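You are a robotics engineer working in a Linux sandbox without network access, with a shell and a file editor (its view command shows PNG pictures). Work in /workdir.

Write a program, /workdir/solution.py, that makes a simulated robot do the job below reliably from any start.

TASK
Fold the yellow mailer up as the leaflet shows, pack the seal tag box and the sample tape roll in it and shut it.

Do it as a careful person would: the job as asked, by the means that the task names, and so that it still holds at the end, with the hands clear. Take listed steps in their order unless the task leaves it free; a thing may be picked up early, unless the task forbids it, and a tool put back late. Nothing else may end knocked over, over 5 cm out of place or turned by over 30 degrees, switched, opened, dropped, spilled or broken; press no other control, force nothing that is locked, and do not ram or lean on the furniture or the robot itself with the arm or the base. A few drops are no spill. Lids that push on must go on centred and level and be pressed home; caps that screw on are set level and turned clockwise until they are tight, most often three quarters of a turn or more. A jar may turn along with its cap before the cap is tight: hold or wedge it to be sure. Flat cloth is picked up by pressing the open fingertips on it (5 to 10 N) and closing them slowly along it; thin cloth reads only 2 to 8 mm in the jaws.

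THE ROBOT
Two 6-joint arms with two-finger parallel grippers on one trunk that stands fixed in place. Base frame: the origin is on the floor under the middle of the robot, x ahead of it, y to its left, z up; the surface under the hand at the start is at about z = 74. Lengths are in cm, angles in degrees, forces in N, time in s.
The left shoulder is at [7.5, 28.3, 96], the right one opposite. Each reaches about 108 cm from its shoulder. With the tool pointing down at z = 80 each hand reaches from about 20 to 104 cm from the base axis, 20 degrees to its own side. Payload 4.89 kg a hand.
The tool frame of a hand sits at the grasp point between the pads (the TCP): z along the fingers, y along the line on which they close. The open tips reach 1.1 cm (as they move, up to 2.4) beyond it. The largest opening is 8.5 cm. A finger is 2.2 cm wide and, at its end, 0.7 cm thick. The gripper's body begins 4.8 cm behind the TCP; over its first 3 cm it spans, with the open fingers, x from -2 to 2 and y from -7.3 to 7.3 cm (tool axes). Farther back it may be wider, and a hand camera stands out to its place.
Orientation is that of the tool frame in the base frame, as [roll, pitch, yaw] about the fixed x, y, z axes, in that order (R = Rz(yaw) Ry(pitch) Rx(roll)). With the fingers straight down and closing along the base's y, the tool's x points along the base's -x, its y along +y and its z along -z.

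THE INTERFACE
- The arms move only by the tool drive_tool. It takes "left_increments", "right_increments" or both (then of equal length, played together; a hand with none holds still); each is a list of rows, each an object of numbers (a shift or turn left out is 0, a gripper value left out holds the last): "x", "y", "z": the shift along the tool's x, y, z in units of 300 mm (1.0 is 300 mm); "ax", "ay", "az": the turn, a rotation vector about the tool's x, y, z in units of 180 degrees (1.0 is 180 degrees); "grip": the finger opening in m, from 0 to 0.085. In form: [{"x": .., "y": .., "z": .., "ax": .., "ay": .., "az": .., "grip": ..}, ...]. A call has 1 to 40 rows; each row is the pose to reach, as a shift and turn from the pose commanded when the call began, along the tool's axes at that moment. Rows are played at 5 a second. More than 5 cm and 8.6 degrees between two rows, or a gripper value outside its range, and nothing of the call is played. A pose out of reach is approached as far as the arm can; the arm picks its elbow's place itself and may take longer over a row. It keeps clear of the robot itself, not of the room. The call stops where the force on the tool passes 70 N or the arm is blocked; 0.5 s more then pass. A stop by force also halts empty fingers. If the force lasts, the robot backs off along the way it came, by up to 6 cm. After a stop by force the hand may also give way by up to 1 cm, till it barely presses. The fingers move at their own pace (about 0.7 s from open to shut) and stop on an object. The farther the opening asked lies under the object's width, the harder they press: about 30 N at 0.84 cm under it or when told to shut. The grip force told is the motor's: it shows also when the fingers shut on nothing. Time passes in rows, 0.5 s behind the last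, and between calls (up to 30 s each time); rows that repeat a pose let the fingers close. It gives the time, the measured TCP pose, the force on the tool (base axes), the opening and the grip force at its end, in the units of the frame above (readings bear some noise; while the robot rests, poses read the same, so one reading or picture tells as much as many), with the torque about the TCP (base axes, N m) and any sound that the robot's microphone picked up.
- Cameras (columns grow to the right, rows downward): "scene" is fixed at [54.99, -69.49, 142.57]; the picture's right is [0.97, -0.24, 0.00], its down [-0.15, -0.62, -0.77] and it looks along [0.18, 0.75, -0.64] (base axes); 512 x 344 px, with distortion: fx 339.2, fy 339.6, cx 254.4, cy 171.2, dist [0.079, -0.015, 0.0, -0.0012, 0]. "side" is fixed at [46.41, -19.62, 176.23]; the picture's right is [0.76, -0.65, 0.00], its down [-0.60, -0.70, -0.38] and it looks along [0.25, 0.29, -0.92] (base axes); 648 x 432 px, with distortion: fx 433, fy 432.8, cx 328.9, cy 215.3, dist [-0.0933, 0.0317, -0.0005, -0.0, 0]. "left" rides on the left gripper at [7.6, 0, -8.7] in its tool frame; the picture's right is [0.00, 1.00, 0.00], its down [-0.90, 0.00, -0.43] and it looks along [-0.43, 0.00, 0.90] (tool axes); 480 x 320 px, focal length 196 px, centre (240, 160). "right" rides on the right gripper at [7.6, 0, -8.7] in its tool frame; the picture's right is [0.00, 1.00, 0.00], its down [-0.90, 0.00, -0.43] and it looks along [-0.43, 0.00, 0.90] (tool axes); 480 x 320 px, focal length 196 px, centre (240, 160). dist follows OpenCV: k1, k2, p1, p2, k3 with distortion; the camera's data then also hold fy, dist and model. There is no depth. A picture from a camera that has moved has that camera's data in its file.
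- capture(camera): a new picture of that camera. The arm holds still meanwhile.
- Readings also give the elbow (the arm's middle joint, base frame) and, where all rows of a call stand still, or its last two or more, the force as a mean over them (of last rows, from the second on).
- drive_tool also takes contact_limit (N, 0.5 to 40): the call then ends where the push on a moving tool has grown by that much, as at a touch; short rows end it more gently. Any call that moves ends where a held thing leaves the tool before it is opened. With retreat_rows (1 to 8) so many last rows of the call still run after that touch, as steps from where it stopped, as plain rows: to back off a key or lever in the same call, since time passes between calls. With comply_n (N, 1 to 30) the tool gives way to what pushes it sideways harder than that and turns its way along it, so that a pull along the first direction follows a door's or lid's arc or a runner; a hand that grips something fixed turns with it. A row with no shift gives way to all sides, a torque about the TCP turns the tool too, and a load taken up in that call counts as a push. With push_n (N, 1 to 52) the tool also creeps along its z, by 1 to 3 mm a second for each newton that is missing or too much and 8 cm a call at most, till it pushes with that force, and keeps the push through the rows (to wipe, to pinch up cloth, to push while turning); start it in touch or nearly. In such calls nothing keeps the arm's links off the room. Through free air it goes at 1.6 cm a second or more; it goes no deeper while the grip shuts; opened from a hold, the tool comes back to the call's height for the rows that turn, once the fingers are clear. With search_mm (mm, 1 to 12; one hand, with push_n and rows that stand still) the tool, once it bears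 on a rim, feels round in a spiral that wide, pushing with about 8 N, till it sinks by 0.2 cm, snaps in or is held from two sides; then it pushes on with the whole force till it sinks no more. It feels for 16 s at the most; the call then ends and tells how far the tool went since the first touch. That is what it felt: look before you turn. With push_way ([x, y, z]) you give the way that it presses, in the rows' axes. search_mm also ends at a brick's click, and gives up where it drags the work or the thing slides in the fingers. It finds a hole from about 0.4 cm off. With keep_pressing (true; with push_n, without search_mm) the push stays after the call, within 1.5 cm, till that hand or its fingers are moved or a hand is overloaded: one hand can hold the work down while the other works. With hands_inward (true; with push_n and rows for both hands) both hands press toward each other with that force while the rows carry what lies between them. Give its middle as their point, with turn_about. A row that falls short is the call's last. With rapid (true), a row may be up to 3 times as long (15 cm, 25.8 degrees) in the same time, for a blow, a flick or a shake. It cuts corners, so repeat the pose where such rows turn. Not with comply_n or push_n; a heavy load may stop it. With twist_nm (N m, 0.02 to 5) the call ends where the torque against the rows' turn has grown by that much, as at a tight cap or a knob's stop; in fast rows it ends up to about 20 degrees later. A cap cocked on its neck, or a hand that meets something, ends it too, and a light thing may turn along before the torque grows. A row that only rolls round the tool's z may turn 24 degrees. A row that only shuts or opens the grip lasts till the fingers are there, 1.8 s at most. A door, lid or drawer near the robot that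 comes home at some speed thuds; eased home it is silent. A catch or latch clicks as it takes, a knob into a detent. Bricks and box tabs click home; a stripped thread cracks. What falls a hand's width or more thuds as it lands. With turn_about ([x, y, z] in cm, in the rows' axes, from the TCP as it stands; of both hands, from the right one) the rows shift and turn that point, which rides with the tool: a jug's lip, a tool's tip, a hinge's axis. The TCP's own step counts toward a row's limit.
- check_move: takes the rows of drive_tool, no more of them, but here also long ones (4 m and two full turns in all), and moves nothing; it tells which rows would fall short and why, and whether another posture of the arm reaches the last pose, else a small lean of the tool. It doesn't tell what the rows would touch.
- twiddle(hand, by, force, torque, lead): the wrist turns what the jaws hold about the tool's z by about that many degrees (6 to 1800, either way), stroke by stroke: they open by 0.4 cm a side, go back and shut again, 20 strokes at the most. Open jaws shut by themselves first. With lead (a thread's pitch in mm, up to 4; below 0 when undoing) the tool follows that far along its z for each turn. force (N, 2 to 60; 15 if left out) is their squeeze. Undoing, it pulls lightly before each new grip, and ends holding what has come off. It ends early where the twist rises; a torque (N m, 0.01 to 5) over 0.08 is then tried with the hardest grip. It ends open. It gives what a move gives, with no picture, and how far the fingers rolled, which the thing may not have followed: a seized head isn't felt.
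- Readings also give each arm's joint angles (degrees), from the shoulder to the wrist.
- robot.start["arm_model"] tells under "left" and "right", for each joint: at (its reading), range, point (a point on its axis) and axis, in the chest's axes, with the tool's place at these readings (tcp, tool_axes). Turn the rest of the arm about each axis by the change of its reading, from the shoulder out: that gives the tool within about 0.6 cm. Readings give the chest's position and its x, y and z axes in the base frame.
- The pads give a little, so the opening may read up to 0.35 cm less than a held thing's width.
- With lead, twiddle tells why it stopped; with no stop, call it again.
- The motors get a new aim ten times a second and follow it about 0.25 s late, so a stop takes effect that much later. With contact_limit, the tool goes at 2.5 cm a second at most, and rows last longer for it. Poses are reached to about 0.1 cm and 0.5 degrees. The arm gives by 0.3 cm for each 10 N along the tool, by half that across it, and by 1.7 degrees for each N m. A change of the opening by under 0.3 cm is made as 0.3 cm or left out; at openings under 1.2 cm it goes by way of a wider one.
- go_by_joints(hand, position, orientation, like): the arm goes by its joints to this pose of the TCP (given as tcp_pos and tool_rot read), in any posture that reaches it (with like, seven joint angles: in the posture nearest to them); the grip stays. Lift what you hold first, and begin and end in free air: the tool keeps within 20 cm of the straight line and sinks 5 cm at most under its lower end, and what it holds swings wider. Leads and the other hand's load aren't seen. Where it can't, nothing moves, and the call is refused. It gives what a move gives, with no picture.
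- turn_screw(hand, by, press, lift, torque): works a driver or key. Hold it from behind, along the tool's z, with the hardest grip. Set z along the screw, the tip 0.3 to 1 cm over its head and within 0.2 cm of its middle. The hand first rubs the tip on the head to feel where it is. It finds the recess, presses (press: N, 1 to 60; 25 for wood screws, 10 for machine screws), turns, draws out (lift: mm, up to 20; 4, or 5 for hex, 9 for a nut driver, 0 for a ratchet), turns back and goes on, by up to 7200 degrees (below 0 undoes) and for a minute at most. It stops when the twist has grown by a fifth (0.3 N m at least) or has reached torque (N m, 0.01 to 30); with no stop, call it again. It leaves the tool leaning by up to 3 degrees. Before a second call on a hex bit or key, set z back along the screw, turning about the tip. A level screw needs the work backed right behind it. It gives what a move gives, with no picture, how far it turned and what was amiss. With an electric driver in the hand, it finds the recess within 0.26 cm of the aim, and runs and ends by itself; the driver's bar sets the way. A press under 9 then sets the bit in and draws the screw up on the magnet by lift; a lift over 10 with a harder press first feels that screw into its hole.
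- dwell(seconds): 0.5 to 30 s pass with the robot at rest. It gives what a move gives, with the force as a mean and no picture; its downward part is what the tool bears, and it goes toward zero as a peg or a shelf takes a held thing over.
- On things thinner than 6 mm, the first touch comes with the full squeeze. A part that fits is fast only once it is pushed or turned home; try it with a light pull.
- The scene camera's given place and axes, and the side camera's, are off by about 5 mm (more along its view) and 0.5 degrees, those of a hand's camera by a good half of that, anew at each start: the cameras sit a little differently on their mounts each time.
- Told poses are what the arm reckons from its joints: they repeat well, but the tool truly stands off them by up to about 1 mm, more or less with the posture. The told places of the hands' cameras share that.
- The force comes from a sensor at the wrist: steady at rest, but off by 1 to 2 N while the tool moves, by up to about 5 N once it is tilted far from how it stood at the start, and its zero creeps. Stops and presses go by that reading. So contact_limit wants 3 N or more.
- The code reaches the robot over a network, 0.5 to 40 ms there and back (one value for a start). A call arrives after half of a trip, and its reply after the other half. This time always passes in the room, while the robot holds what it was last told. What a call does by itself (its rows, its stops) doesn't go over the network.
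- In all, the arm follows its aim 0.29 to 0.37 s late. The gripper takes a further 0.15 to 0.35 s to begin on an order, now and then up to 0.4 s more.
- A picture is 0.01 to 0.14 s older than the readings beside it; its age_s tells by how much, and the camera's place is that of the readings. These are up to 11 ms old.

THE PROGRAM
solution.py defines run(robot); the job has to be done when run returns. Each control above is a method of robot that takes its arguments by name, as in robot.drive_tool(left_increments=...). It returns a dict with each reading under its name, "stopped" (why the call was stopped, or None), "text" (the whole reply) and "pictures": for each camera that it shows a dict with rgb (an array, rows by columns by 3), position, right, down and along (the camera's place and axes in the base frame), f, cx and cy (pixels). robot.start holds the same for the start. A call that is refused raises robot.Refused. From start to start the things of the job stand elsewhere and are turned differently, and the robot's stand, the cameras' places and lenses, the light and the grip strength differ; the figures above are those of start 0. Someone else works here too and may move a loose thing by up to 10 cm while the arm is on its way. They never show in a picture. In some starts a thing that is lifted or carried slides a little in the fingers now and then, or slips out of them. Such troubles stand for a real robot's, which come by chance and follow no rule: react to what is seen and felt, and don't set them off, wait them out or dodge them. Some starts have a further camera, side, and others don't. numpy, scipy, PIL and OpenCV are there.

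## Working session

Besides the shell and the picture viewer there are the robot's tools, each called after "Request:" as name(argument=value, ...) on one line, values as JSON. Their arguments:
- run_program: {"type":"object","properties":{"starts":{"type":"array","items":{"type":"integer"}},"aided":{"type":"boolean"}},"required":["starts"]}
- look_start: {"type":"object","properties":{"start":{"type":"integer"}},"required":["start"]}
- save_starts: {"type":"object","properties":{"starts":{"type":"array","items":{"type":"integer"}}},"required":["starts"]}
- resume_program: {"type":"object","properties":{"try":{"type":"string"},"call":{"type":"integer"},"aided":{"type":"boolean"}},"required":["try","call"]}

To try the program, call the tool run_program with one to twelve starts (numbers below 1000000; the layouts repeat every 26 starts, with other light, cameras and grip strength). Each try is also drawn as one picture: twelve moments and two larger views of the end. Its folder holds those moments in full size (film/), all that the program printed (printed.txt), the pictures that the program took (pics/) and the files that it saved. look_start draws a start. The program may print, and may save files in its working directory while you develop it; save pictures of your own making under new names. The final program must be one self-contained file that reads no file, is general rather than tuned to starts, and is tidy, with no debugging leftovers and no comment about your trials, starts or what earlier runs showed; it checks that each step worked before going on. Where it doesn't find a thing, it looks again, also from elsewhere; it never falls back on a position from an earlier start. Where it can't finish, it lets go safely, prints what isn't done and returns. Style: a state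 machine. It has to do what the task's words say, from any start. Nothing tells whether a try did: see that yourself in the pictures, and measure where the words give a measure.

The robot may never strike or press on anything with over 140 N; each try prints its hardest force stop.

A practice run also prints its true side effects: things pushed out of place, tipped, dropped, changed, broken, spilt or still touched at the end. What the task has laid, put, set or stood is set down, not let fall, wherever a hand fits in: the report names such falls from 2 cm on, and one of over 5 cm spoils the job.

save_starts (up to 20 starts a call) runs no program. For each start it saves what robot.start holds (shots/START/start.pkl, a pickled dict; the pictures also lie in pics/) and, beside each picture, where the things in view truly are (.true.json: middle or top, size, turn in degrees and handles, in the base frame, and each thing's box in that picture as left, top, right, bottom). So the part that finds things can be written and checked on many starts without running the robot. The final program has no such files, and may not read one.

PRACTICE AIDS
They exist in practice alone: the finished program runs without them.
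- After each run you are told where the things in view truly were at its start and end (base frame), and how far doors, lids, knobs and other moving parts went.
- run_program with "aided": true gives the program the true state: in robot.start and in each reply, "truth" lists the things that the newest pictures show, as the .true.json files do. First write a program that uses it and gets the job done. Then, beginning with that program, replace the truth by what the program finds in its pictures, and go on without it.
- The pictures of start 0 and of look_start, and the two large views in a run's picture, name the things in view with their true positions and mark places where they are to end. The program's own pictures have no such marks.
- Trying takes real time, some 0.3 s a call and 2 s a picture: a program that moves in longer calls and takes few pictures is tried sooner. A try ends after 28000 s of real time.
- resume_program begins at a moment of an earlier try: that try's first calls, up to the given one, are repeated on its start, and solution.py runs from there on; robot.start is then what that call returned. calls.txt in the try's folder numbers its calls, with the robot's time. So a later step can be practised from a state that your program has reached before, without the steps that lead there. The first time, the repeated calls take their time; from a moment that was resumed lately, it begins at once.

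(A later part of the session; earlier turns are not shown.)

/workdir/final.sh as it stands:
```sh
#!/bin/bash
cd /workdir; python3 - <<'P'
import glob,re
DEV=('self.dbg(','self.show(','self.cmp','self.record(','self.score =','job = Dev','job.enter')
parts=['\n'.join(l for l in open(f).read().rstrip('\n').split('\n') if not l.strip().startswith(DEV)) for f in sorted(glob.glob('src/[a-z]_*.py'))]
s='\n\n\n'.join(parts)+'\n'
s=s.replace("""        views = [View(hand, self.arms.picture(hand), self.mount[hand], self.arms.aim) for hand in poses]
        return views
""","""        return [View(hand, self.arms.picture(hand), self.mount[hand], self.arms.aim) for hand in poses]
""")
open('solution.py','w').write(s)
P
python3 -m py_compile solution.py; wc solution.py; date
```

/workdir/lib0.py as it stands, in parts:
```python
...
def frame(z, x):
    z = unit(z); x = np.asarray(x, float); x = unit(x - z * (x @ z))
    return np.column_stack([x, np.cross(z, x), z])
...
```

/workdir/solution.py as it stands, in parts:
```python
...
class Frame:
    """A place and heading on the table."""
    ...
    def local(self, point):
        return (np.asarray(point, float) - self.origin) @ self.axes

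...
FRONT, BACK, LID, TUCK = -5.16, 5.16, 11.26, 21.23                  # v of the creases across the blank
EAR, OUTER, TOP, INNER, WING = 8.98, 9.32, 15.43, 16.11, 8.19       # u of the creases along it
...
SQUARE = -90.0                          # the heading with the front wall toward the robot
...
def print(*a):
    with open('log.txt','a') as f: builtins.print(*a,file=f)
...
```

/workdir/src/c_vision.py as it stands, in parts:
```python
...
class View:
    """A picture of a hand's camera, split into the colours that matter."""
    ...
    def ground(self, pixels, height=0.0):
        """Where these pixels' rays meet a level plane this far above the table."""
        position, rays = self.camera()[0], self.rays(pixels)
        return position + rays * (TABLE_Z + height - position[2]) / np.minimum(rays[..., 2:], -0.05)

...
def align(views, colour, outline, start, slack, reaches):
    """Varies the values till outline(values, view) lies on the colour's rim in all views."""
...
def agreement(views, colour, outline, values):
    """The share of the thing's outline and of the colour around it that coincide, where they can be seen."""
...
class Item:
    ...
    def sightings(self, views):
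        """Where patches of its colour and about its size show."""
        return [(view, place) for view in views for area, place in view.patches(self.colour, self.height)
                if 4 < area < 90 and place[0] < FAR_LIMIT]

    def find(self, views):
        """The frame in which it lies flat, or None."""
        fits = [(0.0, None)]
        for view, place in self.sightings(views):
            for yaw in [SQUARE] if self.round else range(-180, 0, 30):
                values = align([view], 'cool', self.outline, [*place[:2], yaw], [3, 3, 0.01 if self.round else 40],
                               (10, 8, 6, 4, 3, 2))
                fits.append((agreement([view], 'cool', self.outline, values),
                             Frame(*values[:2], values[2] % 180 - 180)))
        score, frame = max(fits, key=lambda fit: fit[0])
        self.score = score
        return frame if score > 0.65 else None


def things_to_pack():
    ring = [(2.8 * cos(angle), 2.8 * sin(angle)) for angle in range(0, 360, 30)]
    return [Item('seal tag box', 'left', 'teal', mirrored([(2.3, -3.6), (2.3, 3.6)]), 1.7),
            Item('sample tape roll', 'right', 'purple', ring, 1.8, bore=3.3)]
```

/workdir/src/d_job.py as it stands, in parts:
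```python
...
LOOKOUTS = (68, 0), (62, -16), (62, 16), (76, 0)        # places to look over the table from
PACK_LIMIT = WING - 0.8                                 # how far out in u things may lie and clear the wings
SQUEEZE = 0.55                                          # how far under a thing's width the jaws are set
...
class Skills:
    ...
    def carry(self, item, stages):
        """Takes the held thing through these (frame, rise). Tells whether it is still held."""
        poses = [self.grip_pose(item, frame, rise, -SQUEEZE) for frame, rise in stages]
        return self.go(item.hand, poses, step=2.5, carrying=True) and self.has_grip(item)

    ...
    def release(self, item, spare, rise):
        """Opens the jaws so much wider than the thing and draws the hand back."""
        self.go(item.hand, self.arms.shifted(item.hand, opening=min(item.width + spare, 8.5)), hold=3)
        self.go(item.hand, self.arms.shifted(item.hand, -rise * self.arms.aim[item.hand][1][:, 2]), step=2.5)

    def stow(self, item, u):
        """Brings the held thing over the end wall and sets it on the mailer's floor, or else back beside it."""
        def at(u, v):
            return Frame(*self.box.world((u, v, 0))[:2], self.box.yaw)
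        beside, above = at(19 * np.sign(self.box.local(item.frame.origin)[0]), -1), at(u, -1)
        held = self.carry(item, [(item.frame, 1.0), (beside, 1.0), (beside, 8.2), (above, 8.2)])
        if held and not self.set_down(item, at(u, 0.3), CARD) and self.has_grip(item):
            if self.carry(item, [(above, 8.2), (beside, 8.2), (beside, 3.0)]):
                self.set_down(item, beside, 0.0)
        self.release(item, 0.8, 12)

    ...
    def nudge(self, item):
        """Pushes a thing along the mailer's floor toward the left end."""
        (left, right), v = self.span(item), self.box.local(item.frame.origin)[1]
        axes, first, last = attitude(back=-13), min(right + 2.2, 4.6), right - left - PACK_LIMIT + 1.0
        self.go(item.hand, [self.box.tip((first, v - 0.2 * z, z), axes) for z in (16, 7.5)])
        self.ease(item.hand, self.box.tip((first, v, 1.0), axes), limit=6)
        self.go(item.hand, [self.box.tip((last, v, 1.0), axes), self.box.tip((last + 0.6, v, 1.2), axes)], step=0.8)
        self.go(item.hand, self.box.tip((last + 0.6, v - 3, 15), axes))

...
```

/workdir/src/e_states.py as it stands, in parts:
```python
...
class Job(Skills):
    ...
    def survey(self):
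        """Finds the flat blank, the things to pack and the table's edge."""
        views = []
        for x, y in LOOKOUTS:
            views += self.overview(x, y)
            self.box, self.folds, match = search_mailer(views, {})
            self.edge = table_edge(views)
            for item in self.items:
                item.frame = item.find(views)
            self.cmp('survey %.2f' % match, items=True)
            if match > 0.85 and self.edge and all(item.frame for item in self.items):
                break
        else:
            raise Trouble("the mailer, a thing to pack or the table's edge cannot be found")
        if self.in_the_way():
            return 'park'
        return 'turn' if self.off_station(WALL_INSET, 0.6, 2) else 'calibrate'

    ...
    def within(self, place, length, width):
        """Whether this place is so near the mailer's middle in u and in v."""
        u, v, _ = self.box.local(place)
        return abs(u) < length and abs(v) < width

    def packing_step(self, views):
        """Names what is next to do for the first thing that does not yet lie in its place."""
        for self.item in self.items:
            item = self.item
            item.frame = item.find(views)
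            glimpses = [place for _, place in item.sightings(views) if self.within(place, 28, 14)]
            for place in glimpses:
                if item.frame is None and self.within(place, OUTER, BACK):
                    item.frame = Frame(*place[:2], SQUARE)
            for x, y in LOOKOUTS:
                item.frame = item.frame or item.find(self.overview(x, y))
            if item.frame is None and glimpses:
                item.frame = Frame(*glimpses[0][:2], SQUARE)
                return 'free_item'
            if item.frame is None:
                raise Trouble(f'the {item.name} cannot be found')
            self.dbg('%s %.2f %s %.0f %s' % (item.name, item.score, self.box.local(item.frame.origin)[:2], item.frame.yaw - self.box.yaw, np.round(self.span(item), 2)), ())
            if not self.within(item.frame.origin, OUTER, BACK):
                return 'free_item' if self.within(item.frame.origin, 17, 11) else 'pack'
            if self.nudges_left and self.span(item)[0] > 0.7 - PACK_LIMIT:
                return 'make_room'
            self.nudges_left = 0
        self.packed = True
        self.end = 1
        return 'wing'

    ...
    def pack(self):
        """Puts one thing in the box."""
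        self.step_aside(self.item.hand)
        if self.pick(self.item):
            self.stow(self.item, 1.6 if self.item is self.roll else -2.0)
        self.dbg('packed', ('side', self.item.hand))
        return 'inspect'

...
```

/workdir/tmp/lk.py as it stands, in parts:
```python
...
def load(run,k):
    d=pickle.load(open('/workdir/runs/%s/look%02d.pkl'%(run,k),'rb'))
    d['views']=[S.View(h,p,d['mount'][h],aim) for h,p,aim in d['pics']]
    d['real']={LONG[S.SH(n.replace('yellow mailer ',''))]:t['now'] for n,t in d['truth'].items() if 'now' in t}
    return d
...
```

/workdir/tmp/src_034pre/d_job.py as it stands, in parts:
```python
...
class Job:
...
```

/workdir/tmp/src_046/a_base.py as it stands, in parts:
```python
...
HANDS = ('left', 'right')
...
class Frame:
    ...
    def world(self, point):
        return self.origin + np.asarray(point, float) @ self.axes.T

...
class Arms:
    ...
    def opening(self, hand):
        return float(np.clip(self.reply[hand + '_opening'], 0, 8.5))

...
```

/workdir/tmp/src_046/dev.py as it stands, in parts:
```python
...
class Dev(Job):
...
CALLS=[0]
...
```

```bash
cd /workdir; cat tmp/t3.py | head -30; awk '/^class View/{f=1} /^def rim_gaps/{f=0} f' src/c_vision.py | head -40; awk '/^def agreement/{f=1} /^def mailer_faces/{f=0} f' src/c_vision.py; python3 - <<'P'
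import pickle,numpy as np
from PIL import Image
W=Image.new('RGB',(1920,640))
for r,(s,k) in enumerate(((113,24),(19,24))):
    d=pickle.load(open(f'runs/048_start{s}/look{k}.pkl','rb'))
    for c,(cam,p,aim) in enumerate(d['pics'][:2]):
        W.paste(Image.fromarray(p['rgb']).crop((0,20,480,180)).resize((960,320),Image.LANCZOS),(c*960,r*320))
W.save('tmp/a.png')
P
```

```text
import sys; sys.path[:0]=['/workdir/tmp']
from lk import *
from scipy.spatial.transform import Rotation as Ro
run=sys.argv[1]
for k in range(1,60):
    try: d=pickle.load(open('/workdir/runs/%s/look%02d.pkl'%(run,k),'rb'))
    except: continue
    out=[]
    for h,p,aim in d['pics']:
        P,R,o=aim[h]; e=np.array(p['position'])-(P+R@[7.6,0,-8.7]); a=np.degrees(np.arccos(np.clip(np.array(p['right'])@R[:,1],-1,1))); b=np.degrees(np.arccos(np.clip(np.array(p['along'])@R@S.unit([-.43,0,.9]),-1,1)))
        out.append('%s %.2f %.1f'%(h[0],np.linalg.norm(e),max(a,b)))
    print(k,d['state'][:5],*out,end=' | ')
class View:
    """A picture of a hand's camera, split into the colours that matter."""

    def __init__(self, hand, picture, mount, hands):
        self.hand, self.mount = hand, mount
        self.position = np.array(picture['position'], float)
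        self.axes = np.array([picture[key] for key in ('right', 'down', 'along')], float)
        self.focal, self.centre = picture['f'], vec(picture['cx'], picture['cy']) - 0.5
        red, green, blue = cv2.split(cv2.GaussianBlur(np.asarray(picture['rgb'], np.float32), (0, 0), 0.7) + 2)
        self.size = red.shape
        self.known = ~grown(self.hidden_by(hands), 2)
        self.contrast = {'yellow': green - 2 * blue, 'cool': blue - 0.75 * red, 'brown': red - 1.2 * green}
        cool = (self.contrast['cool'] > 0) & (blue > 25)
        self.colour = {'yellow': (self.contrast['yellow'] > 0) & (red < 1.7 * green) & (red > green), 'cool': cool,
                       'teal': cool & (green > 1.2 * red) & (green < 1.35 * blue) & (blue < 1.25 * green),
                       'purple': cool & (blue > 1.35 * green) & (red > 1.2 * green),
                       'brown': (self.contrast['brown'] > 0) & (green < 1.8 * blue) & (green > 1.1 * blue)}
        self.lacks = {'yellow': self.known & ~solid(self.colour['yellow']), 'cool': self.known & ~cool}

    def hidden_by(self, hands):
        """The pixels that the hands may cover."""
        hulls = []
        for hand, (position, axes, opening) in hands.items():
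            for part in hand_parts(opening, hand == self.hand):
                corners = position + part @ axes.T
                if ((corners - self.position) @ self.axes[2]).min() > 1.5:
                    hulls.append(cv2.convexHull(self.project(corners).astype(np.float32))[:, 0])
        return filled(hulls, self.size)

    def camera(self, mount=None):
        """The camera's place and axes, given how it sits off its mount: three shifts, three turns."""
        mount = self.mount if mount is None else mount
        return self.position + mount[:3] @ self.axes, cv2.Rodrigues(np.radians(mount[3:]))[0] @ self.axes

    def project(self, points, mount=None):
        position, axes = self.camera(mount)
        local = (points - position) @ axes.T
        return self.centre + self.focal * local[..., :2] / np.maximum(local[..., 2:], 1.0)

    def rays(self, pixels):
def agreement(views, colour, outline, values):
    """The share of the thing's outline and of the colour around it that coincide, where they can be seen."""
    both = either = 0
    for view in views:
        drawn = filled(outline(values, view), view.size)
        seen = view.colour[colour] & view.known & grown(drawn, max(3, int(np.sqrt(drawn.sum()) / 4)))
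        both += (seen & drawn).sum()
        either += (seen | (drawn & view.lacks[colour])).sum()
    return both / max(either, 50)
```

View /workdir/tmp/a.png

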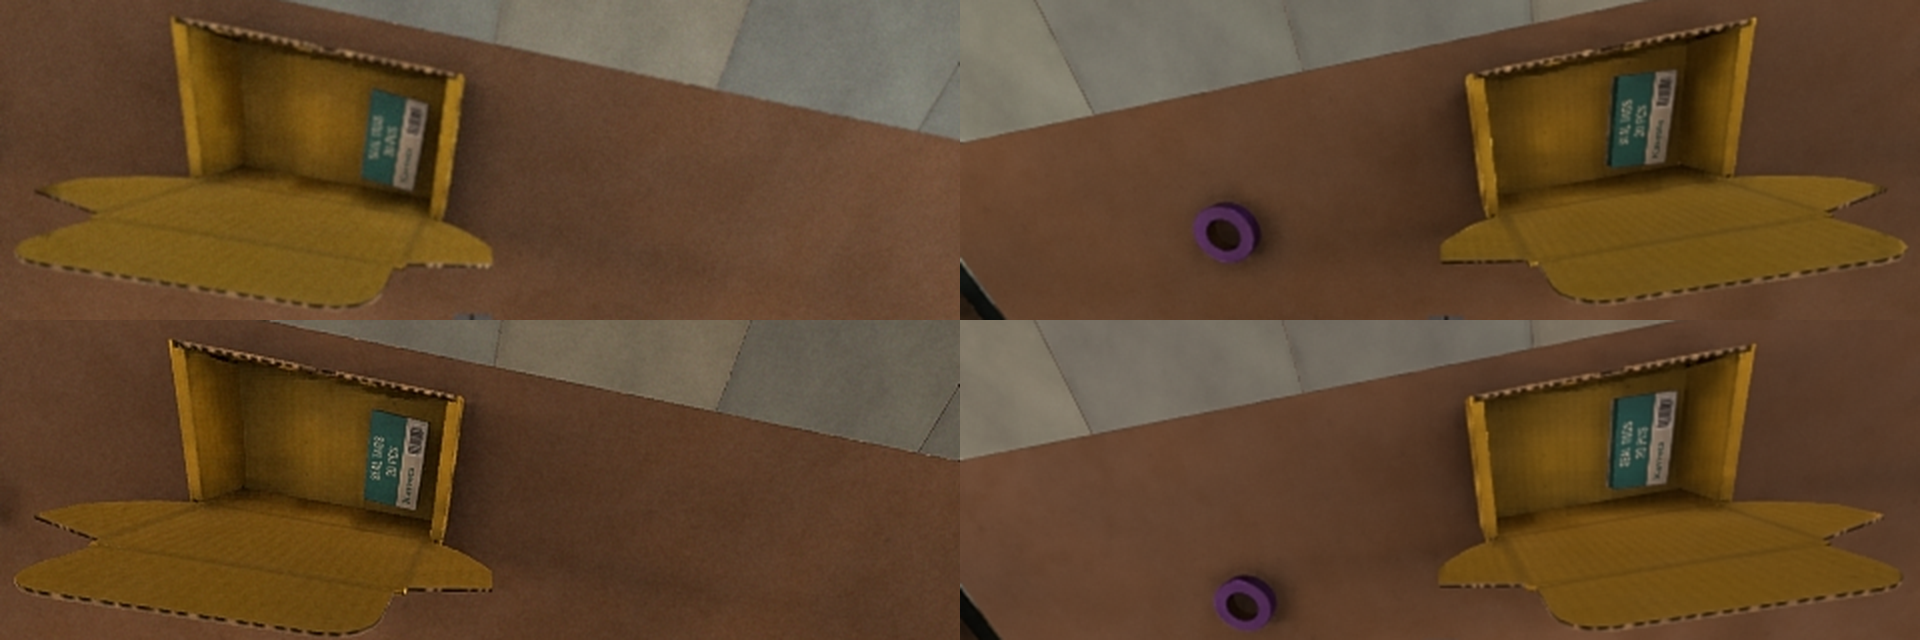

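```bash
cd /workdir; cat tmp/lk.py | head -20; python3 - <<'P'
def sub(f, a, b):
    s=open(f).read(); assert s.count(a)==1,(f,a,s.count(a)); open(f,'w').write(s.replace(a,b))
c,d,e='src/c_vision.py','src/d_job.py','src/e_states.py'
sub(c,"""        self.contrast = {'yellow': green - 2 * blue, 'cool': blue - 0.75 * red, 'brown': red - 1.2 * green}
""","""        self.contrast = {'yellow': green - 2 * blue, 'not yellow': 2 * blue - green,
                         'cool': blue - 0.75 * red, 'brown': red - 1.2 * green}
""")
sub(c,"""                       'teal': cool &""","""                       'not yellow': (self.contrast['not yellow'] > 0) & (blue > 15),
                       'teal': cool &""")
sub(c,"""'cool': self.known & ~cool}""","""'cool': self.known & ~cool,
                      'not yellow': self.known & ~self.colour['not yellow']}""")
sub(c,'''    def find(self, views):
        """The frame in which it lies flat, or None."""''','''    def find(self, views, tint='cool'):
        """The frame in which it lies flat, or None. The tint is what sets it off from its ground."""''')
sub(c,"align([view], 'cool', self.outline","align([view], tint, self.outline")
sub(c,"agreement([view], 'cool', self.outline","agreement([view], tint, self.outline")
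P
./build.sh; cat > tmp/t4.py <<'P'
import sys,pickle,glob,numpy as np,time
sys.path.insert(0,'/workdir')
import solution as S
for run in sys.argv[1:]:
  for f in sorted(glob.glob(f'/workdir/runs/{run}/look*.pkl')):
    d=pickle.load(open(f,'rb')); t=d['truth']
    if not d['true'] or d['packed'] or d['state']!='inspect' or len(d['pics'])<2: continue
    T=S.Frame(*d['true']); views=None
    for it in S.things_to_pack():
        if it.name not in t: continue
        p=T.local(np.array(t[it.name]['centre']))
        if abs(p[0])>9: continue
        views=views or [S.View(h,pic,d['mount'][h],aim) for h,pic,aim in d['pics'][-2:]]
        out=''
        for tint in ('cool','not yellow'):
            fr=it.find(views,tint)
            out+=' | %.2f '%it.score+('%5.2f %5.2f %3.0f'%(*(T.local(fr.origin)-p)[:2],0 if it.round else (fr.yaw-t[it.name]['yaw'])%180-90) if fr else '      None      ')
        print(run[4:],f[-6:-4],it.name[:4],'%5.1f'%p[0],out)
P
python3 tmp/t4.py 048_start113 048_start19 048_start49 048_start15 048_start16 048_start17
```

```text
import sys,pickle,numpy as np,cv2
sys.path[:0]=['/workdir']
import solution as S
LONG={'bw':'back','fw':'front','lid':'lid','tf':'tuck'}
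for h in S.HANDS:
    c=h[0]; LONG.update({c+'be':h+' back ear',c+'fe':h+' front ear',c+'lw':h+' wing',c+'ow':h+' outer',c+'wt':h+' top',c+'iw':h+' inner'})
def load(run,k):
    d=pickle.load(open('/workdir/runs/%s/look%02d.pkl'%(run,k),'rb'))
    d['views']=[S.View(h,p,d['mount'][h],aim) for h,p,aim in d['pics']]
    d['real']={LONG[S.SH(n.replace('yellow mailer ',''))]:t['now'] for n,t in d['truth'].items() if 'now' in t}
    return d
def draw(d,frame=None,folds=None,crop=None,sc=1):
    out=[]
    for v,(h,p,aim) in zip(d['views'],d['pics']):
        im=np.asarray(p['rgb'])[:,:,::-1].copy(); im=cv2.resize(im,None,fx=sc,fy=sc,interpolation=cv2.INTER_CUBIC)
        if frame:
            for q in S.mailer_outline(folds)([frame.x,frame.y,frame.yaw],v): cv2.polylines(im,[((q+.5)*sc-.5).round().astype(np.int32)],True,(255,0,0),1)
        out.append(im)
    return np.hstack(out)
if __name__=='__main__':
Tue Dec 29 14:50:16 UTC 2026
start113 23 seal  -1.9  | 0.68  0.23 -0.00   0 | 0.97  0.28  0.00  -0
start113 24 seal  -4.5  | 0.62       None       | 0.97 -0.23  0.15  -0
start113 25 seal  -4.8  | 0.64       None       | 0.96 -0.27  0.18   0
start113 27 seal  -5.2  | 0.65       None       | 0.95  0.08  0.05  -0
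start113 27 samp   1.6  | 0.70  0.29  0.12   0 | 0.83  0.28  0.12   0
start19 23 seal  -2.0  | 0.87 -0.29  0.18   0 | 0.96 -0.24  0.22   0
start19 24 seal  -4.6  | 0.77 -0.40  0.18   1 | 0.96 -0.34  0.20  -0
start19 26 seal  -5.2  | 0.77 -0.39  0.16   1 | 0.96  0.17  0.08   0
start19 26 samp   1.7  | 0.77 -0.28  0.20   0 | 0.87  0.25  0.10   0
start49 22 seal  -2.0  | 0.89 -0.25  0.14   0 | 0.96  0.08  0.11   1
start49 23 seal  -4.4  | 0.91 -0.42  0.11  -1 | 0.96 -0.04  0.12  -1
start49 25 seal  -4.8  | 0.85  0.04  0.12   0 | 0.91  0.04  0.12   1
start49 25 samp   1.5  | 0.79 -0.24  0.15   0 | 0.77  0.10  0.12   0
start15 24 seal  -1.9  | 0.88 -0.10 -0.02  -0 | 0.95 -0.08 -0.00  -0
start15 25 seal  -4.5  | 0.90 -0.14  0.05   1 | 0.95  0.10  0.09   0
start15 27 seal  -4.9  | 0.84  0.19  0.09   1 | 0.88  0.18  0.11   0
start15 27 samp   1.4  | 0.78 -0.06  0.01   0 | 0.74  0.28  0.08   0
start16 22 seal  -2.1  | 0.86  0.35  0.10  -0 | 0.96  0.33  0.12  -0
start16 23 seal  -4.4  | 0.87  0.21  0.09   0 | 0.97  0.22  0.12  -0
start16 25 seal  -4.8  | 0.85  0.29  0.10  -0 | 0.89  0.28  0.12  -0
start16 25 samp   1.6  | 0.77 -0.07  0.15   0 | 0.76  0.34  0.15   0
start17 23 seal  -2.0  | 0.87  0.23  0.10  -0 | 0.95  0.21  0.12  -1
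start17 24 seal  -4.5  | 0.87  0.08  0.08   0 | 0.96  0.09  0.12  -0
start17 26 seal  -4.8  | 0.90  0.07  0.07   0 | 0.90  0.08  0.11  -0
start17 26 samp   1.7  | 0.76  0.20  0.06   0 | 0.80  0.19  0.05   0
```

```bash
cd /workdir; python3 - <<'P'
def sub(f, a, b):
    s=open(f).read(); assert s.count(a)==1,(f,a,s.count(a)); open(f,'w').write(s.replace(a,b))
c,d,e='src/c_vision.py','src/d_job.py','src/e_states.py'
sub(d,"PACK_LIMIT = WING - 0.8 ","PACK_LIMIT = WING - 0.9 ")
sub(d,'''toward the left end."""
        (left''','''toward the left end, with a fifth to spare as the mailer creeps too."""
        (left''')
sub(d,"right - left - PACK_LIMIT + 1.0","right + 0.9 - 1.2 * (left + PACK_LIMIT)")
sub(e,"1.6 if self.item is self.roll else -2.0","2.0 if self.item is self.roll else -2.0")
sub(e,"""            item.frame = item.find(views)
            glimpses = [place for _, place in item.sightings(views) if self.within(place, 28, 14)]
            for place in glimpses:
                if item.frame is None and self.within(place, OUTER, BACK):
                    item.frame = Frame(*place[:2], SQUARE)
""","""            glimpses = [place for _, place in item.sightings(views) if self.within(place, 28, 14)]
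            inside = [Frame(*place[:2], SQUARE) for place in glimpses if self.within(place, OUTER, BACK)]
            item.frame = item.find(views, 'not yellow') or inside[0] if inside else item.find(views)
""")
sub(e,"item.frame = item.find(views, 'not yellow') or inside[0] if inside else item.find(views)","item.frame = (item.find(views, 'not yellow') or inside[0]) if inside else item.find(views)")
P
grep -n "" runs/048_start16/log.txt | grep "== pack" ; grep "== pack" runs/048_start{113,19,49,15,17}/log.txt; ls -d runs/045*; tail -40 runs/045_start17/solution.py
```

```text
68:== pack  t=448 c=205
79:== pack  t=487 c=233
runs/048_start113/log.txt:== pack  t=464 c=212
runs/048_start113/log.txt:== pack  t=518 c=251
runs/048_start19/log.txt:== pack  t=464 c=214
runs/048_start19/log.txt:== pack  t=503 c=242
runs/048_start49/log.txt:== pack  t=456 c=205
runs/048_start49/log.txt:== pack  t=496 c=233
runs/048_start15/log.txt:== pack  t=485 c=226
runs/048_start15/log.txt:== pack  t=523 c=254
runs/048_start17/log.txt:== pack  t=445 c=208
runs/048_start17/log.txt:== pack  t=484 c=236
runs/045_start17
        s.shown={**s.shown,**s.angles()}; s.truth={}
    shown={}
    def first_state(s): return 'survey'
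    def enter(s,state):
        s.state=state
        if state!='inspect': print('==',state,s.end if state in('ears','roll_end','wing') else '','t=%d'%s.arms.reply['t'],'c=%d'%CALLS[0])
CALLS=[0]
_drive=Arms.drive
def _d(s,plan,**k):
    _drive(s,plan,**k); t=s.reply['text']
    if s.reply['stopped'] and 'limit' not in k or 'passed its limit' in t: print('   STOP',s.reply['stopped'][:100])
    for l in t.split('\n'):
        if l.strip() and not l.startswith(('t:','left_','right_','chest','truth','stopped','played','left joints','right joints','stops so far')): print('   #',l[:160])
Arms.drive=_d
class Counting:
    def __init__(s,r): s.r=r; s.start=r.start; s.Refused=r.Refused
    def __getattr__(s,n):
        def f(**k): CALLS[0]+=1; return getattr(s.r,n)(**k)
        return f
Job.show=lambda *a: None

Arms.dbg=lambda s,h,a: s.reply['stopped'] or print('   # resync',h,'%.1f'%a)


def _first(s):
    CALLS[0]=198; s.count=19; s.box=Frame(*[66.513, 0.001, -89.993]); s.edge=Frame(*[58.513, 0.0, -89.993]); _=[]; s.doubts=[]; s.packed=False; s.cams=['side','scene'] if True else ['scene']; s.aided=True
    s.folds={'back': 89, 'front': 90, 'left back ear': 90, 'right back ear': 90, 'left front ear': 90, 'right front ear': 90, 'right outer': 90, 'right top': 90, 'right inner': 90, 'lid': -1, 'tuck': 2, 'left outer': 90, 'left top': 90, 'left inner': 90}; s.mount={h:np.array(m) for h,m in {'left': [-0.336, 0.196, -0.06, -0.258, 0.255, -0.034], 'right': [0.327, 0.008, -0.002, -0.262, -0.025, 0.04]}.items()}
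    for h in HANDS: s.arms.aim[h]=s.arms.aim[h][:2]+(0.0 if s.arms.opening(h)<.2 else s.arms.opening(h),)
    return 'inspect'
Dev.first_state=_first

DROPS={'sample tape roll':[13.2,10.6],'seal tag box':[-13.0,-10.3]}
def _stow(s,item,u):
    if not DROPS[item.name]: return Job.stow(s,item,u)
    d=DROPS[item.name].pop(0); at=lambda u,v:Frame(*s.box.world((u,v,0))[:2],s.box.yaw); b=at(19*np.sign(d),-1)
    s.carry(item,[(item.frame,1.0),(b,1.0),(b,8.2),(at(d,-1),8.2)]); s.release(item,1.5,12); s.dbg('packed',('side','scene',item.hand))
Dev.stow=_stow
Dev.wing=lambda s:'done'
```

```bash
cd /workdir; python3 - <<'P'
def sub(f, a, b):
    s=open(f).read(); assert s.count(a)==1,(f,a,s.count(a)); open(f,'w').write(s.replace(a,b))
d='src/d_job.py'
sub(d,"""        def at(u, v):
            return Frame(*self.box.world((u, v, 0))[:2], self.box.yaw)
        beside, above = at(19 * np.sign(self.box.local(item.frame.origin)[0]), -1), at(u, -1)
""","""        beside, above = (Frame(*self.box.world((x, 0.3, 0))[:2], self.box.yaw) for x in (19 * np.sign(u), u))
""") if False else None
sub(d,"at(19 * np.sign(self.box.local(item.frame.origin)[0]), -1), at(u, -1)","at(19 * np.sign(self.box.local(item.frame.origin)[0]), -0.3), at(u, 0)")
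import pickle,glob
for f in sorted(glob.glob('runs/048_start16/look*.pkl')):
    k=pickle.load(open(f,'rb'))
    if k['call']<=207: last=k; name=f
print(name,last['call'],last['state'])
r=lambda a:[round(float(x),3) for x in a]
open('exp.py','w').write(f'''def _first(s):
    CALLS[0]=205; s.count=20; s.box=Frame(*{r(last['box'])}); s.edge=Frame(*{r(last['edge'])}); s.doubts=[]; s.packed=False; s.cams=['side','scene']; s.aided=True
    s.folds={ {k:round(float(v)) for k,v in last['folds'].items()} }; s.mount={{h:np.array(m) for h,m in { {h:r(m) for h,m in last['mount'].items()} }.items()}}
    for h in HANDS: s.arms.aim[h]=s.arms.aim[h][:2]+(0.0 if s.arms.opening(h)<.2 else s.arms.opening(h),)
    return 'inspect'
Dev.first_state=_first
DROPS={{'sample tape roll':[],'seal tag box':[(-1.0,25)]}}
def _stow(s,item,u):
    if not DROPS[item.name]: return Job.stow(s,item,u)
    d,y=DROPS[item.name].pop(0); at=lambda u,v,y=0:Frame(*s.box.world((u,v,0))[:2],s.box.yaw+y); b=at(19*np.sign(d),-0.3)
    s.carry(item,[(item.frame,1.0),(b,1.0),(b,8.2),(at(d,0,y),8.2)]); s.release(item,1.5,12)
Dev.stow=_stow
''')
P
cat exp.py | cut -c1-200; ./build.sh
```

```text
runs/048_start16/look20.pkl 205 inspect
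def _first(s):
    CALLS[0]=205; s.count=20; s.box=Frame(*[66.611, 0.021, -89.85]); s.edge=Frame(*[58.611, 0.0, -89.85]); s.doubts=[]; s.packed=False; s.cams=['side','scene']; s.aided=True
    s.folds={'back': 89, 'front': 90, 'left back ear': 90, 'right back ear': 90, 'left front ear': 90, 'right front ear': 90, 'right outer': 90, 'right top': 90, 'right inner': 90, 'lid': 0, 'tuck': 1
    for h in HANDS: s.arms.aim[h]=s.arms.aim[h][:2]+(0.0 if s.arms.opening(h)<.2 else s.arms.opening(h),)
    return 'inspect'
Dev.first_state=_first
DROPS={'sample tape roll':[],'seal tag box':[(-1.0,25)]}
def _stow(s,item,u):
    if not DROPS[item.name]: return Job.stow(s,item,u)
    d,y=DROPS[item.name].pop(0); at=lambda u,v,y=0:Frame(*s.box.world((u,v,0))[:2],s.box.yaw+y); b=at(19*np.sign(d),-0.3)
    s.carry(item,[(item.frame,1.0),(b,1.0),(b,8.2),(at(d,0,y),8.2)]); s.release(item,1.5,12)
Dev.stow=_stow
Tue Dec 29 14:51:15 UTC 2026
```

Request:
resume_program(try="048_start16", call=205, aided=true)

```text
start 16: the program ran to its end; ended at 691 s after 146 calls; force stops 0; side effects: sample tags was dropped, not set down; seal tag box was let fall 7 cm into its place; picture: runs/049_start16/film.png
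truly, at the start (base frame, cm): yellow mailer middle [77.3, 0.6, 74.1], turned -143.0 degrees; seal tag box middle [71.7, 28.0, 74.8], turned 50.0 degrees; yellow mailer inside top [77.6, 0.2, 74.3], turned -143.0 degrees; sample tape roll middle [72.0, -41.9, 74.9], turned 125.0 degrees; yellow mailer right front ear middle [63.5, 0.1, 74.1], turned to -0.0 degrees (shut 90.0, open 0.0); yellow mailer front wall middle [72.4, 7.1, 74.1], turned to 0.0 degrees (shut 90.0, open 0.0); yellow mailer right inner wall middle [62.2, -11.0, 74.1], turned to -0.0 degrees (shut 90.0, open 0.0); yellow mailer right lid wing middle [78.9, -18.7, 74.1], turned to 0.0 degrees (shut 90.0, open 0.0); yellow mailer right wall top middle [64.8, -9.0, 74.1], turned to -0.0 degrees (shut 90.0, open 0.0); yellow mailer right back ear middle [73.3, -12.7, 74.1], turned to 0.0 degrees (shut 90.0, open 0.0); yellow mailer left front ear middle [81.4, 13.8, 74.1], turned to -0.0 degrees (shut 90.0, open 0.0); yellow mailer right outer wall middle [67.5, -7.0, 74.1], turned to -0.0 degrees (shut 90.0, open 0.0)
truly, at the end (base frame, cm): yellow mailer left wall top middle [65.9, 9.2, 80.2], turned to 90.7 degrees (shut 90.0, open 0.0); yellow mailer right wall top middle [66.2, -8.9, 80.3], turned to 88.1 degrees (shut 90.0, open 0.0); yellow mailer left lid wing middle [65.9, 8.4, 78.7], turned to 89.2 degrees (shut 90.0, open 0.0); yellow mailer right lid wing middle [66.2, -8.1, 78.7], turned to 88.8 degrees (shut 90.0, open 0.0); yellow mailer left outer wall middle [65.9, 9.5, 77.2], turned to 89.5 degrees (shut 90.0, open 0.0); yellow mailer right outer wall middle [66.2, -9.2, 77.2], turned to 89.5 degrees (shut 90.0, open 0.0); yellow mailer lid middle [66.3, 0.2, 80.9], turned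 to 83.2 degrees (shut 90.0, open 0.0); yellow mailer tuck flap middle [61.3, 0.1, 78.8], turned to 95.4 degrees (shut 90.0, open 0.0); yellow mailer back wall middle [71.3, 0.2, 77.2], turned to 89.6 degrees (shut 90.0, open 0.0); yellow mailer front wall middle [60.9, 0.1, 77.2], turned to 89.7 degrees (shut 90.0, open 0.0)
truly, parts that move: yellow mailer right front ear turns from 90 (shut) to 0 (open) degrees: -0 at the start, -0 to 151.7 on the way, 89.4 at the end; yellow mailer front wall turns from 90 (shut) to 0 (open) degrees: 0 at the start, 0 to 100.5 on the way, 89.7 at the end; yellow mailer right inner wall turns from 90 (shut) to 0 (open) degrees: -0 at the start, -0 to 109.9 on the way, 91.2 at the end; yellow mailer right lid wing turns from 90 (shut) to 0 (open) degrees: 0 at the start, 0 to 161.9 on the way, 88.8 at the end; yellow mailer right wall top turns from 90 (shut) to 0 (open) degrees: -0 at the start, -0 to 97.3 on the way, 88.1 at the end; yellow mailer right back ear turns from 90 (shut) to 0 (open) degrees: 0 at the start, -57.1 to 147.7 on the way, 89.4 at the end; yellow mailer left front ear turns from 90 (shut) to 0 (open) degrees: -0 at the start, -0 to 157.4 on the way, 89.4 at the end; yellow mailer right outer wall turns from 90 (shut) to 0 (open) degrees: -0 at the start, -0 to 90.4 on the way, 89.5 at the end
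```

```bash
cd /workdir; cat runs/049_start16/log.txt | sed -E 's/ (l|r)(be|fe|iw|ow|wt)=-?[0-9]+//g' | cut -c1-170
```

```text
*21 seen 0.97 lid=0 tuck=-1 (66.7 0.0 -89.7) d[-0.13 -0.08] -0.3 
  seal tag box 0.92 [-35.13   5.43] -0 [-37.45 -32.82]    L [ 0. -1.  1.] R [-1. -1. -0.]
== pack  t=450 c=209
  grip 4.51 15.1    L [ 1. -1.  0.] R [-1. -0.  0.]
  packed d[-0.1  -0.05] -0.5 bw=89 fw=90 stb[-1.   -0.18  1.1 ] str[41.93  5.06  0.9 ] L [ 1. -0.  1.] R [-1.  0.  0.]
*23 seen 0.96 lid=1 tuck=-1 (66.7 0.0 -89.6) d[-0.11 -0.11] -0.4 
  seal tag box 0.89 [-0.63 -0.07] 25 [-4.25  2.99]    L [ 1. -0.  1.] R [-1.  0.  0.]
== make_room  t=471 c=225
  packed d[-0.51 -0.17] -0.8 stb[-3.28 -0.79  1.1 ] str[41.96  5.    0.9 ] L [0. 0. 1.] R [-0.  1.  0.]
*24 seen 0.96 lid=1 tuck=-1 (66.6 0.5 -90.0) d[-0.03 -0.06] -0.0 
  seal tag box 0.84 [-2.48 -0.57] 18 [-5.79  0.82]    L [ 1. -1.  1.] R [-1.  0.  0.]
== make_room  t=484 c=236
  packed d[-0.13 -0.09] -0.5 stb[-3.7  -0.86  1.1 ] str[42.4   5.43  0.9 ] L [1. 0. 0.] R [ 0. -0.  0.]
*25 seen 0.96 lid=1 tuck=-1 (66.5 0.5 -90.0) d[-0.11 -0.08] -0.3 
  seal tag box 0.83 [-3.33 -0.68] 14 [-6.46 -0.21]    L [ 1. -0.  0.] R [-0.  0. -0.]
  sample tape roll 0.84 [42.82  5.77] -0 [40.02 45.62]    L [ 1. -0.  0.] R [-0.  0. -0.]
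== pack  t=497 c=247
  grip 5.52 18.3    L [ 1. -0.  1.] R [-0.  0.  1.]
   STOP stopped in row 16 (right hand): the force on the tool changed by as much as was asked; the commanded
  set down 1.55    L [1. 0. 1.] R [0. 1. 2.]
  packed d[-0.14 -0.  ] -0.4  stb[-3.68 -0.74  1.1 ] str[1.92 0.06 1.2 ] L [ 0. -0.  1.] R [-0. -1.  1.]
*27 seen 0.96 lid=1 tuck=-1 (66.6 0.6 -90.0) d[-0.09 -0.07] -0.3 
  seal tag box 0.72 [-3.29 -0.72] 15 [-6.43 -0.14]    L [ 0. -0.  1.] R [-0.  0. -0.]
  sample tape roll 0.69 [1.93 0.14] 0 [-0.87  4.73]    L [ 0. -0.  1.] R [-0.  0. -0.]
== wing 1 t=522 c=264
  pinched 0.97    L [ 1. -0.  1.] R [-0. -0.  0.]
  wing over d[-0.08  0.07] 1.0 lid=-4 rlw=162  L [-0.  0.  1.] R [1. 0. 1.]
*28 seen 0.96 lid=0 tuck=-2 rw=88 (66.7 0.4 -89.6) d[-0.21 -0.09] -0.1 lid=-2 rlw=89 
== wing -1 t=550 c=278
  pinched 0.97    L [-0. -0.  1.] R [0. 0. 2.]
  wing over d[ 0.03 -0.03] -0.7 llw=163 rlw=89  L [-0. -1.  1.] R [0. 2. 0.]
*29 seen 0.96 lid=0 tuck=-3 lw=88 (66.6 0.3 -89.3) d[-0.13 -0.08] -0.1 lid=-2 llw=89 rlw=89 
== tuck  t=578 c=292
  pinched 0.97    L [ 1. -0.  1.] R [-0.  0. -0.]
  pinched 0.27    L [1. 0. 0.] R [-1.  0.  0.]
  tuck over d[0.05 0.09] 0.3 bw=86 lid=-9 llw=89 tf=104  L [3. 3. 1.] R [-2. -3.  5.]
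*30 seen 0.96 lid=-1 tuck=52 (66.6 0.1 -89.0) d[-0.16 -0.07] -0.1 lid=-1 llw=89 rlw=89 tf=54 
== lid  t=611 c=308
  lid 42 d[-0.14 -0.32] -0.3 bw=91 lid=35 tf=119  L [-0. -0.  1.] R [-1.  0.  4.]
   STOP stopped in row 9 (right hand): the held thing left the tool; the commanded pose is now the measured 
  lid 74 d[-0.13 -0.27] 0.1 lid=69 tf=117  L [-0. -0.  0.] R [-2. -1.  6.]
  lid 78 d[-0.07 -0.47] -0.5 lid=72 tf=103  L [-0. -0.  1.] R [1. 2. 3.]
  down d[-0.1 -0.5] -0.5 lid=82 tf=97  L [-0. -0.  0.] R [ 2.  6. 15.]
== press_home  t=637 c=320
   STOP stopped in row 1 (right hand): the force on the tool changed by as much as was asked; the commanded 
  pressed d[-0.1 -0.5] -0.5   L [ 0. -0.  0.] R [-0. -0.  4.]
*31 seen 0.96 lid=80 tuck=89 (66.2 0.1 -89.0) d[-0.07 -0.18] -0.1 llw=89 rlw=89 
== press_home  t=648 c=329
   STOP stopped in row 1 (right hand): the force on the tool changed by as much as was asked; the commanded 
  pressed d[-0.07 -0.18] -0.5   L [0. 0. 1.] R [ 0. -0.  2.]
*32 seen 0.96 lid=80 tuck=88 (66.3 0.0 -89.0) d[-0.14 -0.23] -0.1 llw=89 rlw=89 
== press_home  t=665 c=338
   STOP stopped in row 1 (right hand): the force on the tool changed by as much as was asked; the commanded 
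  pressed d[-0.14 -0.23] -0.4   L [-0.  0.  0.] R [-0. -1.  2.]
*33 seen 0.96 lid=80 tuck=87 (66.3 0.1 -89.3) d[-0.07 -0.25] 0.2 llw=89 rlw=89 
== press_home  t=681 c=347
Not done: shutting the mailer, as the step "press_home" did not work.
```

View /workdir/runs/049_start16/film.png

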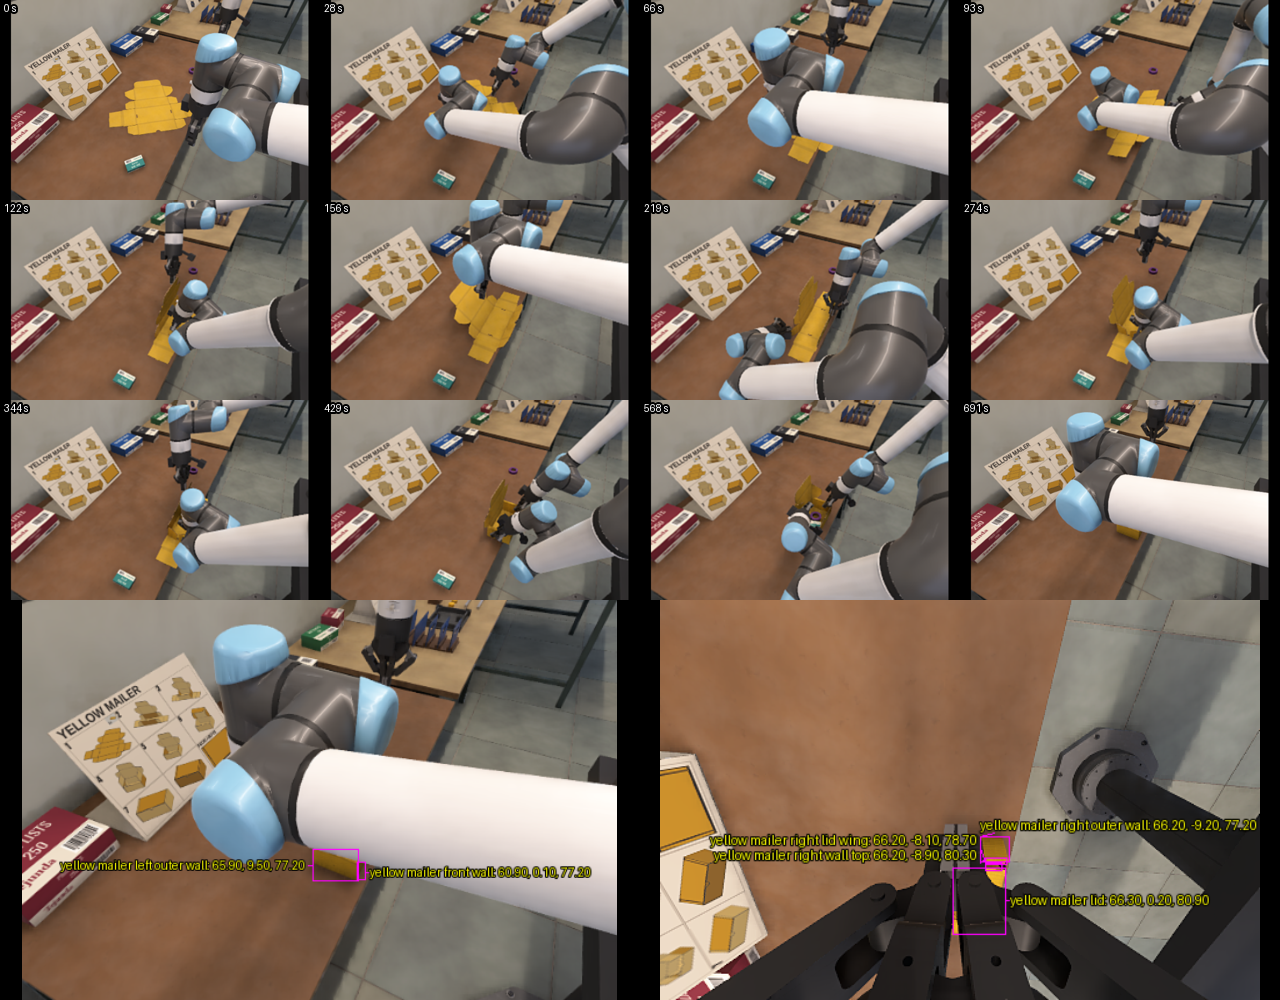

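```bash
cd /workdir; : > exp.py; ./final.sh; diff tmp/final_046.py solution.py; awk 'length>120' solution.py | wc -l; python3 -m pyflakes solution.py 2>/dev/null; cp solution.py tmp/final_050.py; cp -r src tmp/src_050
```

```text
 1471  8615 72343 solution.py
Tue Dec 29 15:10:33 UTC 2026
368c368,369
<         self.contrast = {'yellow': green - 2 * blue, 'cool': blue - 0.75 * red, 'brown': red - 1.2 * green}
---
>         self.contrast = {'yellow': green - 2 * blue, 'not yellow': 2 * blue - green,
>                          'cool': blue - 0.75 * red, 'brown': red - 1.2 * green}
370a372
>                        'not yellow': (self.contrast['not yellow'] > 0) & (blue > 15),
374c376,377
<         self.lacks = {'yellow': self.known & ~solid(self.colour['yellow']), 'cool': self.known & ~cool}
---
>         self.lacks = {'yellow': self.known & ~solid(self.colour['yellow']), 'cool': self.known & ~cool,
>                       'not yellow': self.known & ~self.colour['not yellow']}
602,603c605,606
<     def find(self, views):
<         """The frame in which it lies flat, or None."""
---
>     def find(self, views, tint='cool'):
>         """The frame in which it lies flat, or None. The tint is what sets it off from its ground."""
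607c610
<                 values = align([view], 'cool', self.outline, [*place[:2], yaw], [3, 3, 0.01 if self.round else 40],
---
>                 values = align([view], tint, self.outline, [*place[:2], yaw], [3, 3, 0.01 if self.round else 40],
609c612
<                 fits.append((agreement([view], 'cool', self.outline, values),
---
>                 fits.append((agreement([view], tint, self.outline, values),
617,618c620,621
<     return [Item('sample tape roll', 'right', 'purple', ring, 1.8, bore=3.3),
<             Item('seal tag box', 'left', 'teal', mirrored([(2.3, -3.6), (2.3, 3.6)]), 1.7)]
---
>     return [Item('seal tag box', 'left', 'teal', mirrored([(2.3, -3.6), (2.3, 3.6)]), 1.7),
>             Item('sample tape roll', 'right', 'purple', ring, 1.8, bore=3.3)]
624a628
> PACK_LIMIT = WING - 0.9                                 # how far out in u things may lie and clear the wings
750c754
<         """Lowers the held thing till it bears. Tells whether that was on a floor this high."""
---
>         """Lowers the held thing till it bears. Tells whether that was on a floor this high, or on a flat thing there."""
754c758
<         return self.arms.aim[item.hand][0][2] < poses[-1][0][2] + 1.4
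---
>         return self.arms.aim[item.hand][0][2] < poses[-1][0][2] + 2.4
765c769
<         beside, above = at(19 * np.sign(self.box.local(item.frame.origin)[0]), -1), at(u, -1)
---
>         beside, above = at(19 * np.sign(self.box.local(item.frame.origin)[0]), -0.3), at(u, 0)
772,775c776,784
<     def nudge(self, item, goal):
<         """Pushes the roll along the mailer's floor toward the right end."""
<         u, v, _ = self.box.local(item.frame.origin)
<         axes, first, last = attitude(back=-13), max(u - item.radius - 1.4, -4.6), goal - item.radius - 0.65
---
>     def span(self, item):
>         """The least and the greatest u that a thing covers."""
>         us = [self.box.local(corner)[0] for corner in item.frame.world(item.footprint)]
>         return min(us), max(us)
> 
>     def nudge(self, item):
>         """Pushes a thing along the mailer's floor toward the left end, with a fifth to spare as the mailer creeps too."""
>         (left, right), v = self.span(item), self.box.local(item.frame.origin)[1]
>         axes, first, last = attitude(back=-13), min(right + 2.2, 4.6), right + 0.9 - 1.2 * (left + PACK_LIMIT)
778,779c787,788
<         self.go(item.hand, [self.box.tip((last, v, 1.0), axes), self.box.tip((last - 0.6, v, 1.2), axes)], step=0.8)
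<         self.go(item.hand, self.box.tip((last - 0.6, v - 3, 15), axes))
---
>         self.go(item.hand, [self.box.tip((last, v, 1.0), axes), self.box.tip((last + 0.6, v, 1.2), axes)], step=0.8)
>         self.go(item.hand, self.box.tip((last + 0.6, v - 3, 15), axes))
1080,1086c1089,1095
<     def press_lid(self):
<         """Presses the lid flush, unless something bears it up."""
<         poses = [self.box.tip((0, -3.4, z), attitude(spin=90)) for z in (13, 9, 6.05)]
<         self.go('right', poses[:2], step=2, hold=2)
<         self.go('right', poses[2], limit=14)
<         self.go('right', poses[0], step=1.5)
<         self.folds['lid'] = 90
---
>     def press_top(self, end, u, v):
>         """Presses the shut mailer's top flush at this place with one end's hand, unless something bears it up."""
>         hand, poses = HAND[end], [self.box.tip((u, v, z), attitude(spin=90 * end)) for z in (13, 9, 6.05)]
>         self.step_aside(hand)
>         self.go(hand, poses[:2], step=2, hold=2)
>         self.go(hand, poses[2], limit=14)
>         self.go(hand, poses[0], step=1.5)
1097,1098c1106,1108
<         self.roll, self.tag_box = self.items = things_to_pack()
<         self.packed = False
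---
>         self.tag_box, self.roll = self.items = things_to_pack()
>         self.packed = self.seated = False
>         self.nudges_left = 2
1223c1233
<             return 'done'
---
>             return 'done' if self.seated else 'seat_ends'
1244d1253
<             item.frame = item.find(views)
1246,1248c1255,1256
<             for place in glimpses:
<                 if item.frame is None and self.within(place, OUTER, BACK):
<                     item.frame = Frame(*place[:2], SQUARE)
---
>             inside = [Frame(*place[:2], SQUARE) for place in glimpses if self.within(place, OUTER, BACK)]
>             item.frame = (item.find(views, 'not yellow') or inside[0]) if inside else item.find(views)
1258c1266
<             if item is self.roll and self.box.local(item.frame.origin)[0] < 3.8:
---
>             if self.nudges_left and self.span(item)[0] > 0.7 - PACK_LIMIT:
1259a1268
>             self.nudges_left = 0
1357c1366
<             self.stow(self.item, 1.6 if self.item is self.roll else -2.0)
---
>             self.stow(self.item, 2.0 if self.item is self.roll else -2.0)
1367,1369c1376,1379
<         """Moves the roll aside for the tag box."""
<         self.step_aside('right')
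<         self.nudge(self.roll, 4.4)
---
>         """Moves the tag box aside for the roll."""
>         self.nudges_left -= 1
>         self.step_aside('left')
>         self.nudge(self.tag_box)
1415,1416c1425,1434
<         self.step_aside('right')
<         self.press_lid()
---
>         self.press_top(1, 0, -3.4)
>         self.folds['lid'] = 90
>         return 'inspect'
> 
>     def seat_ends(self):
>         """Presses both end walls home, since holding the mailer by them can ease them up."""
>         self.doubts = [['lid'], ['tuck']]
>         for end in ENDS:
>             self.press_top(end, end * OUTER, 0)
>         self.seated = True
2
```

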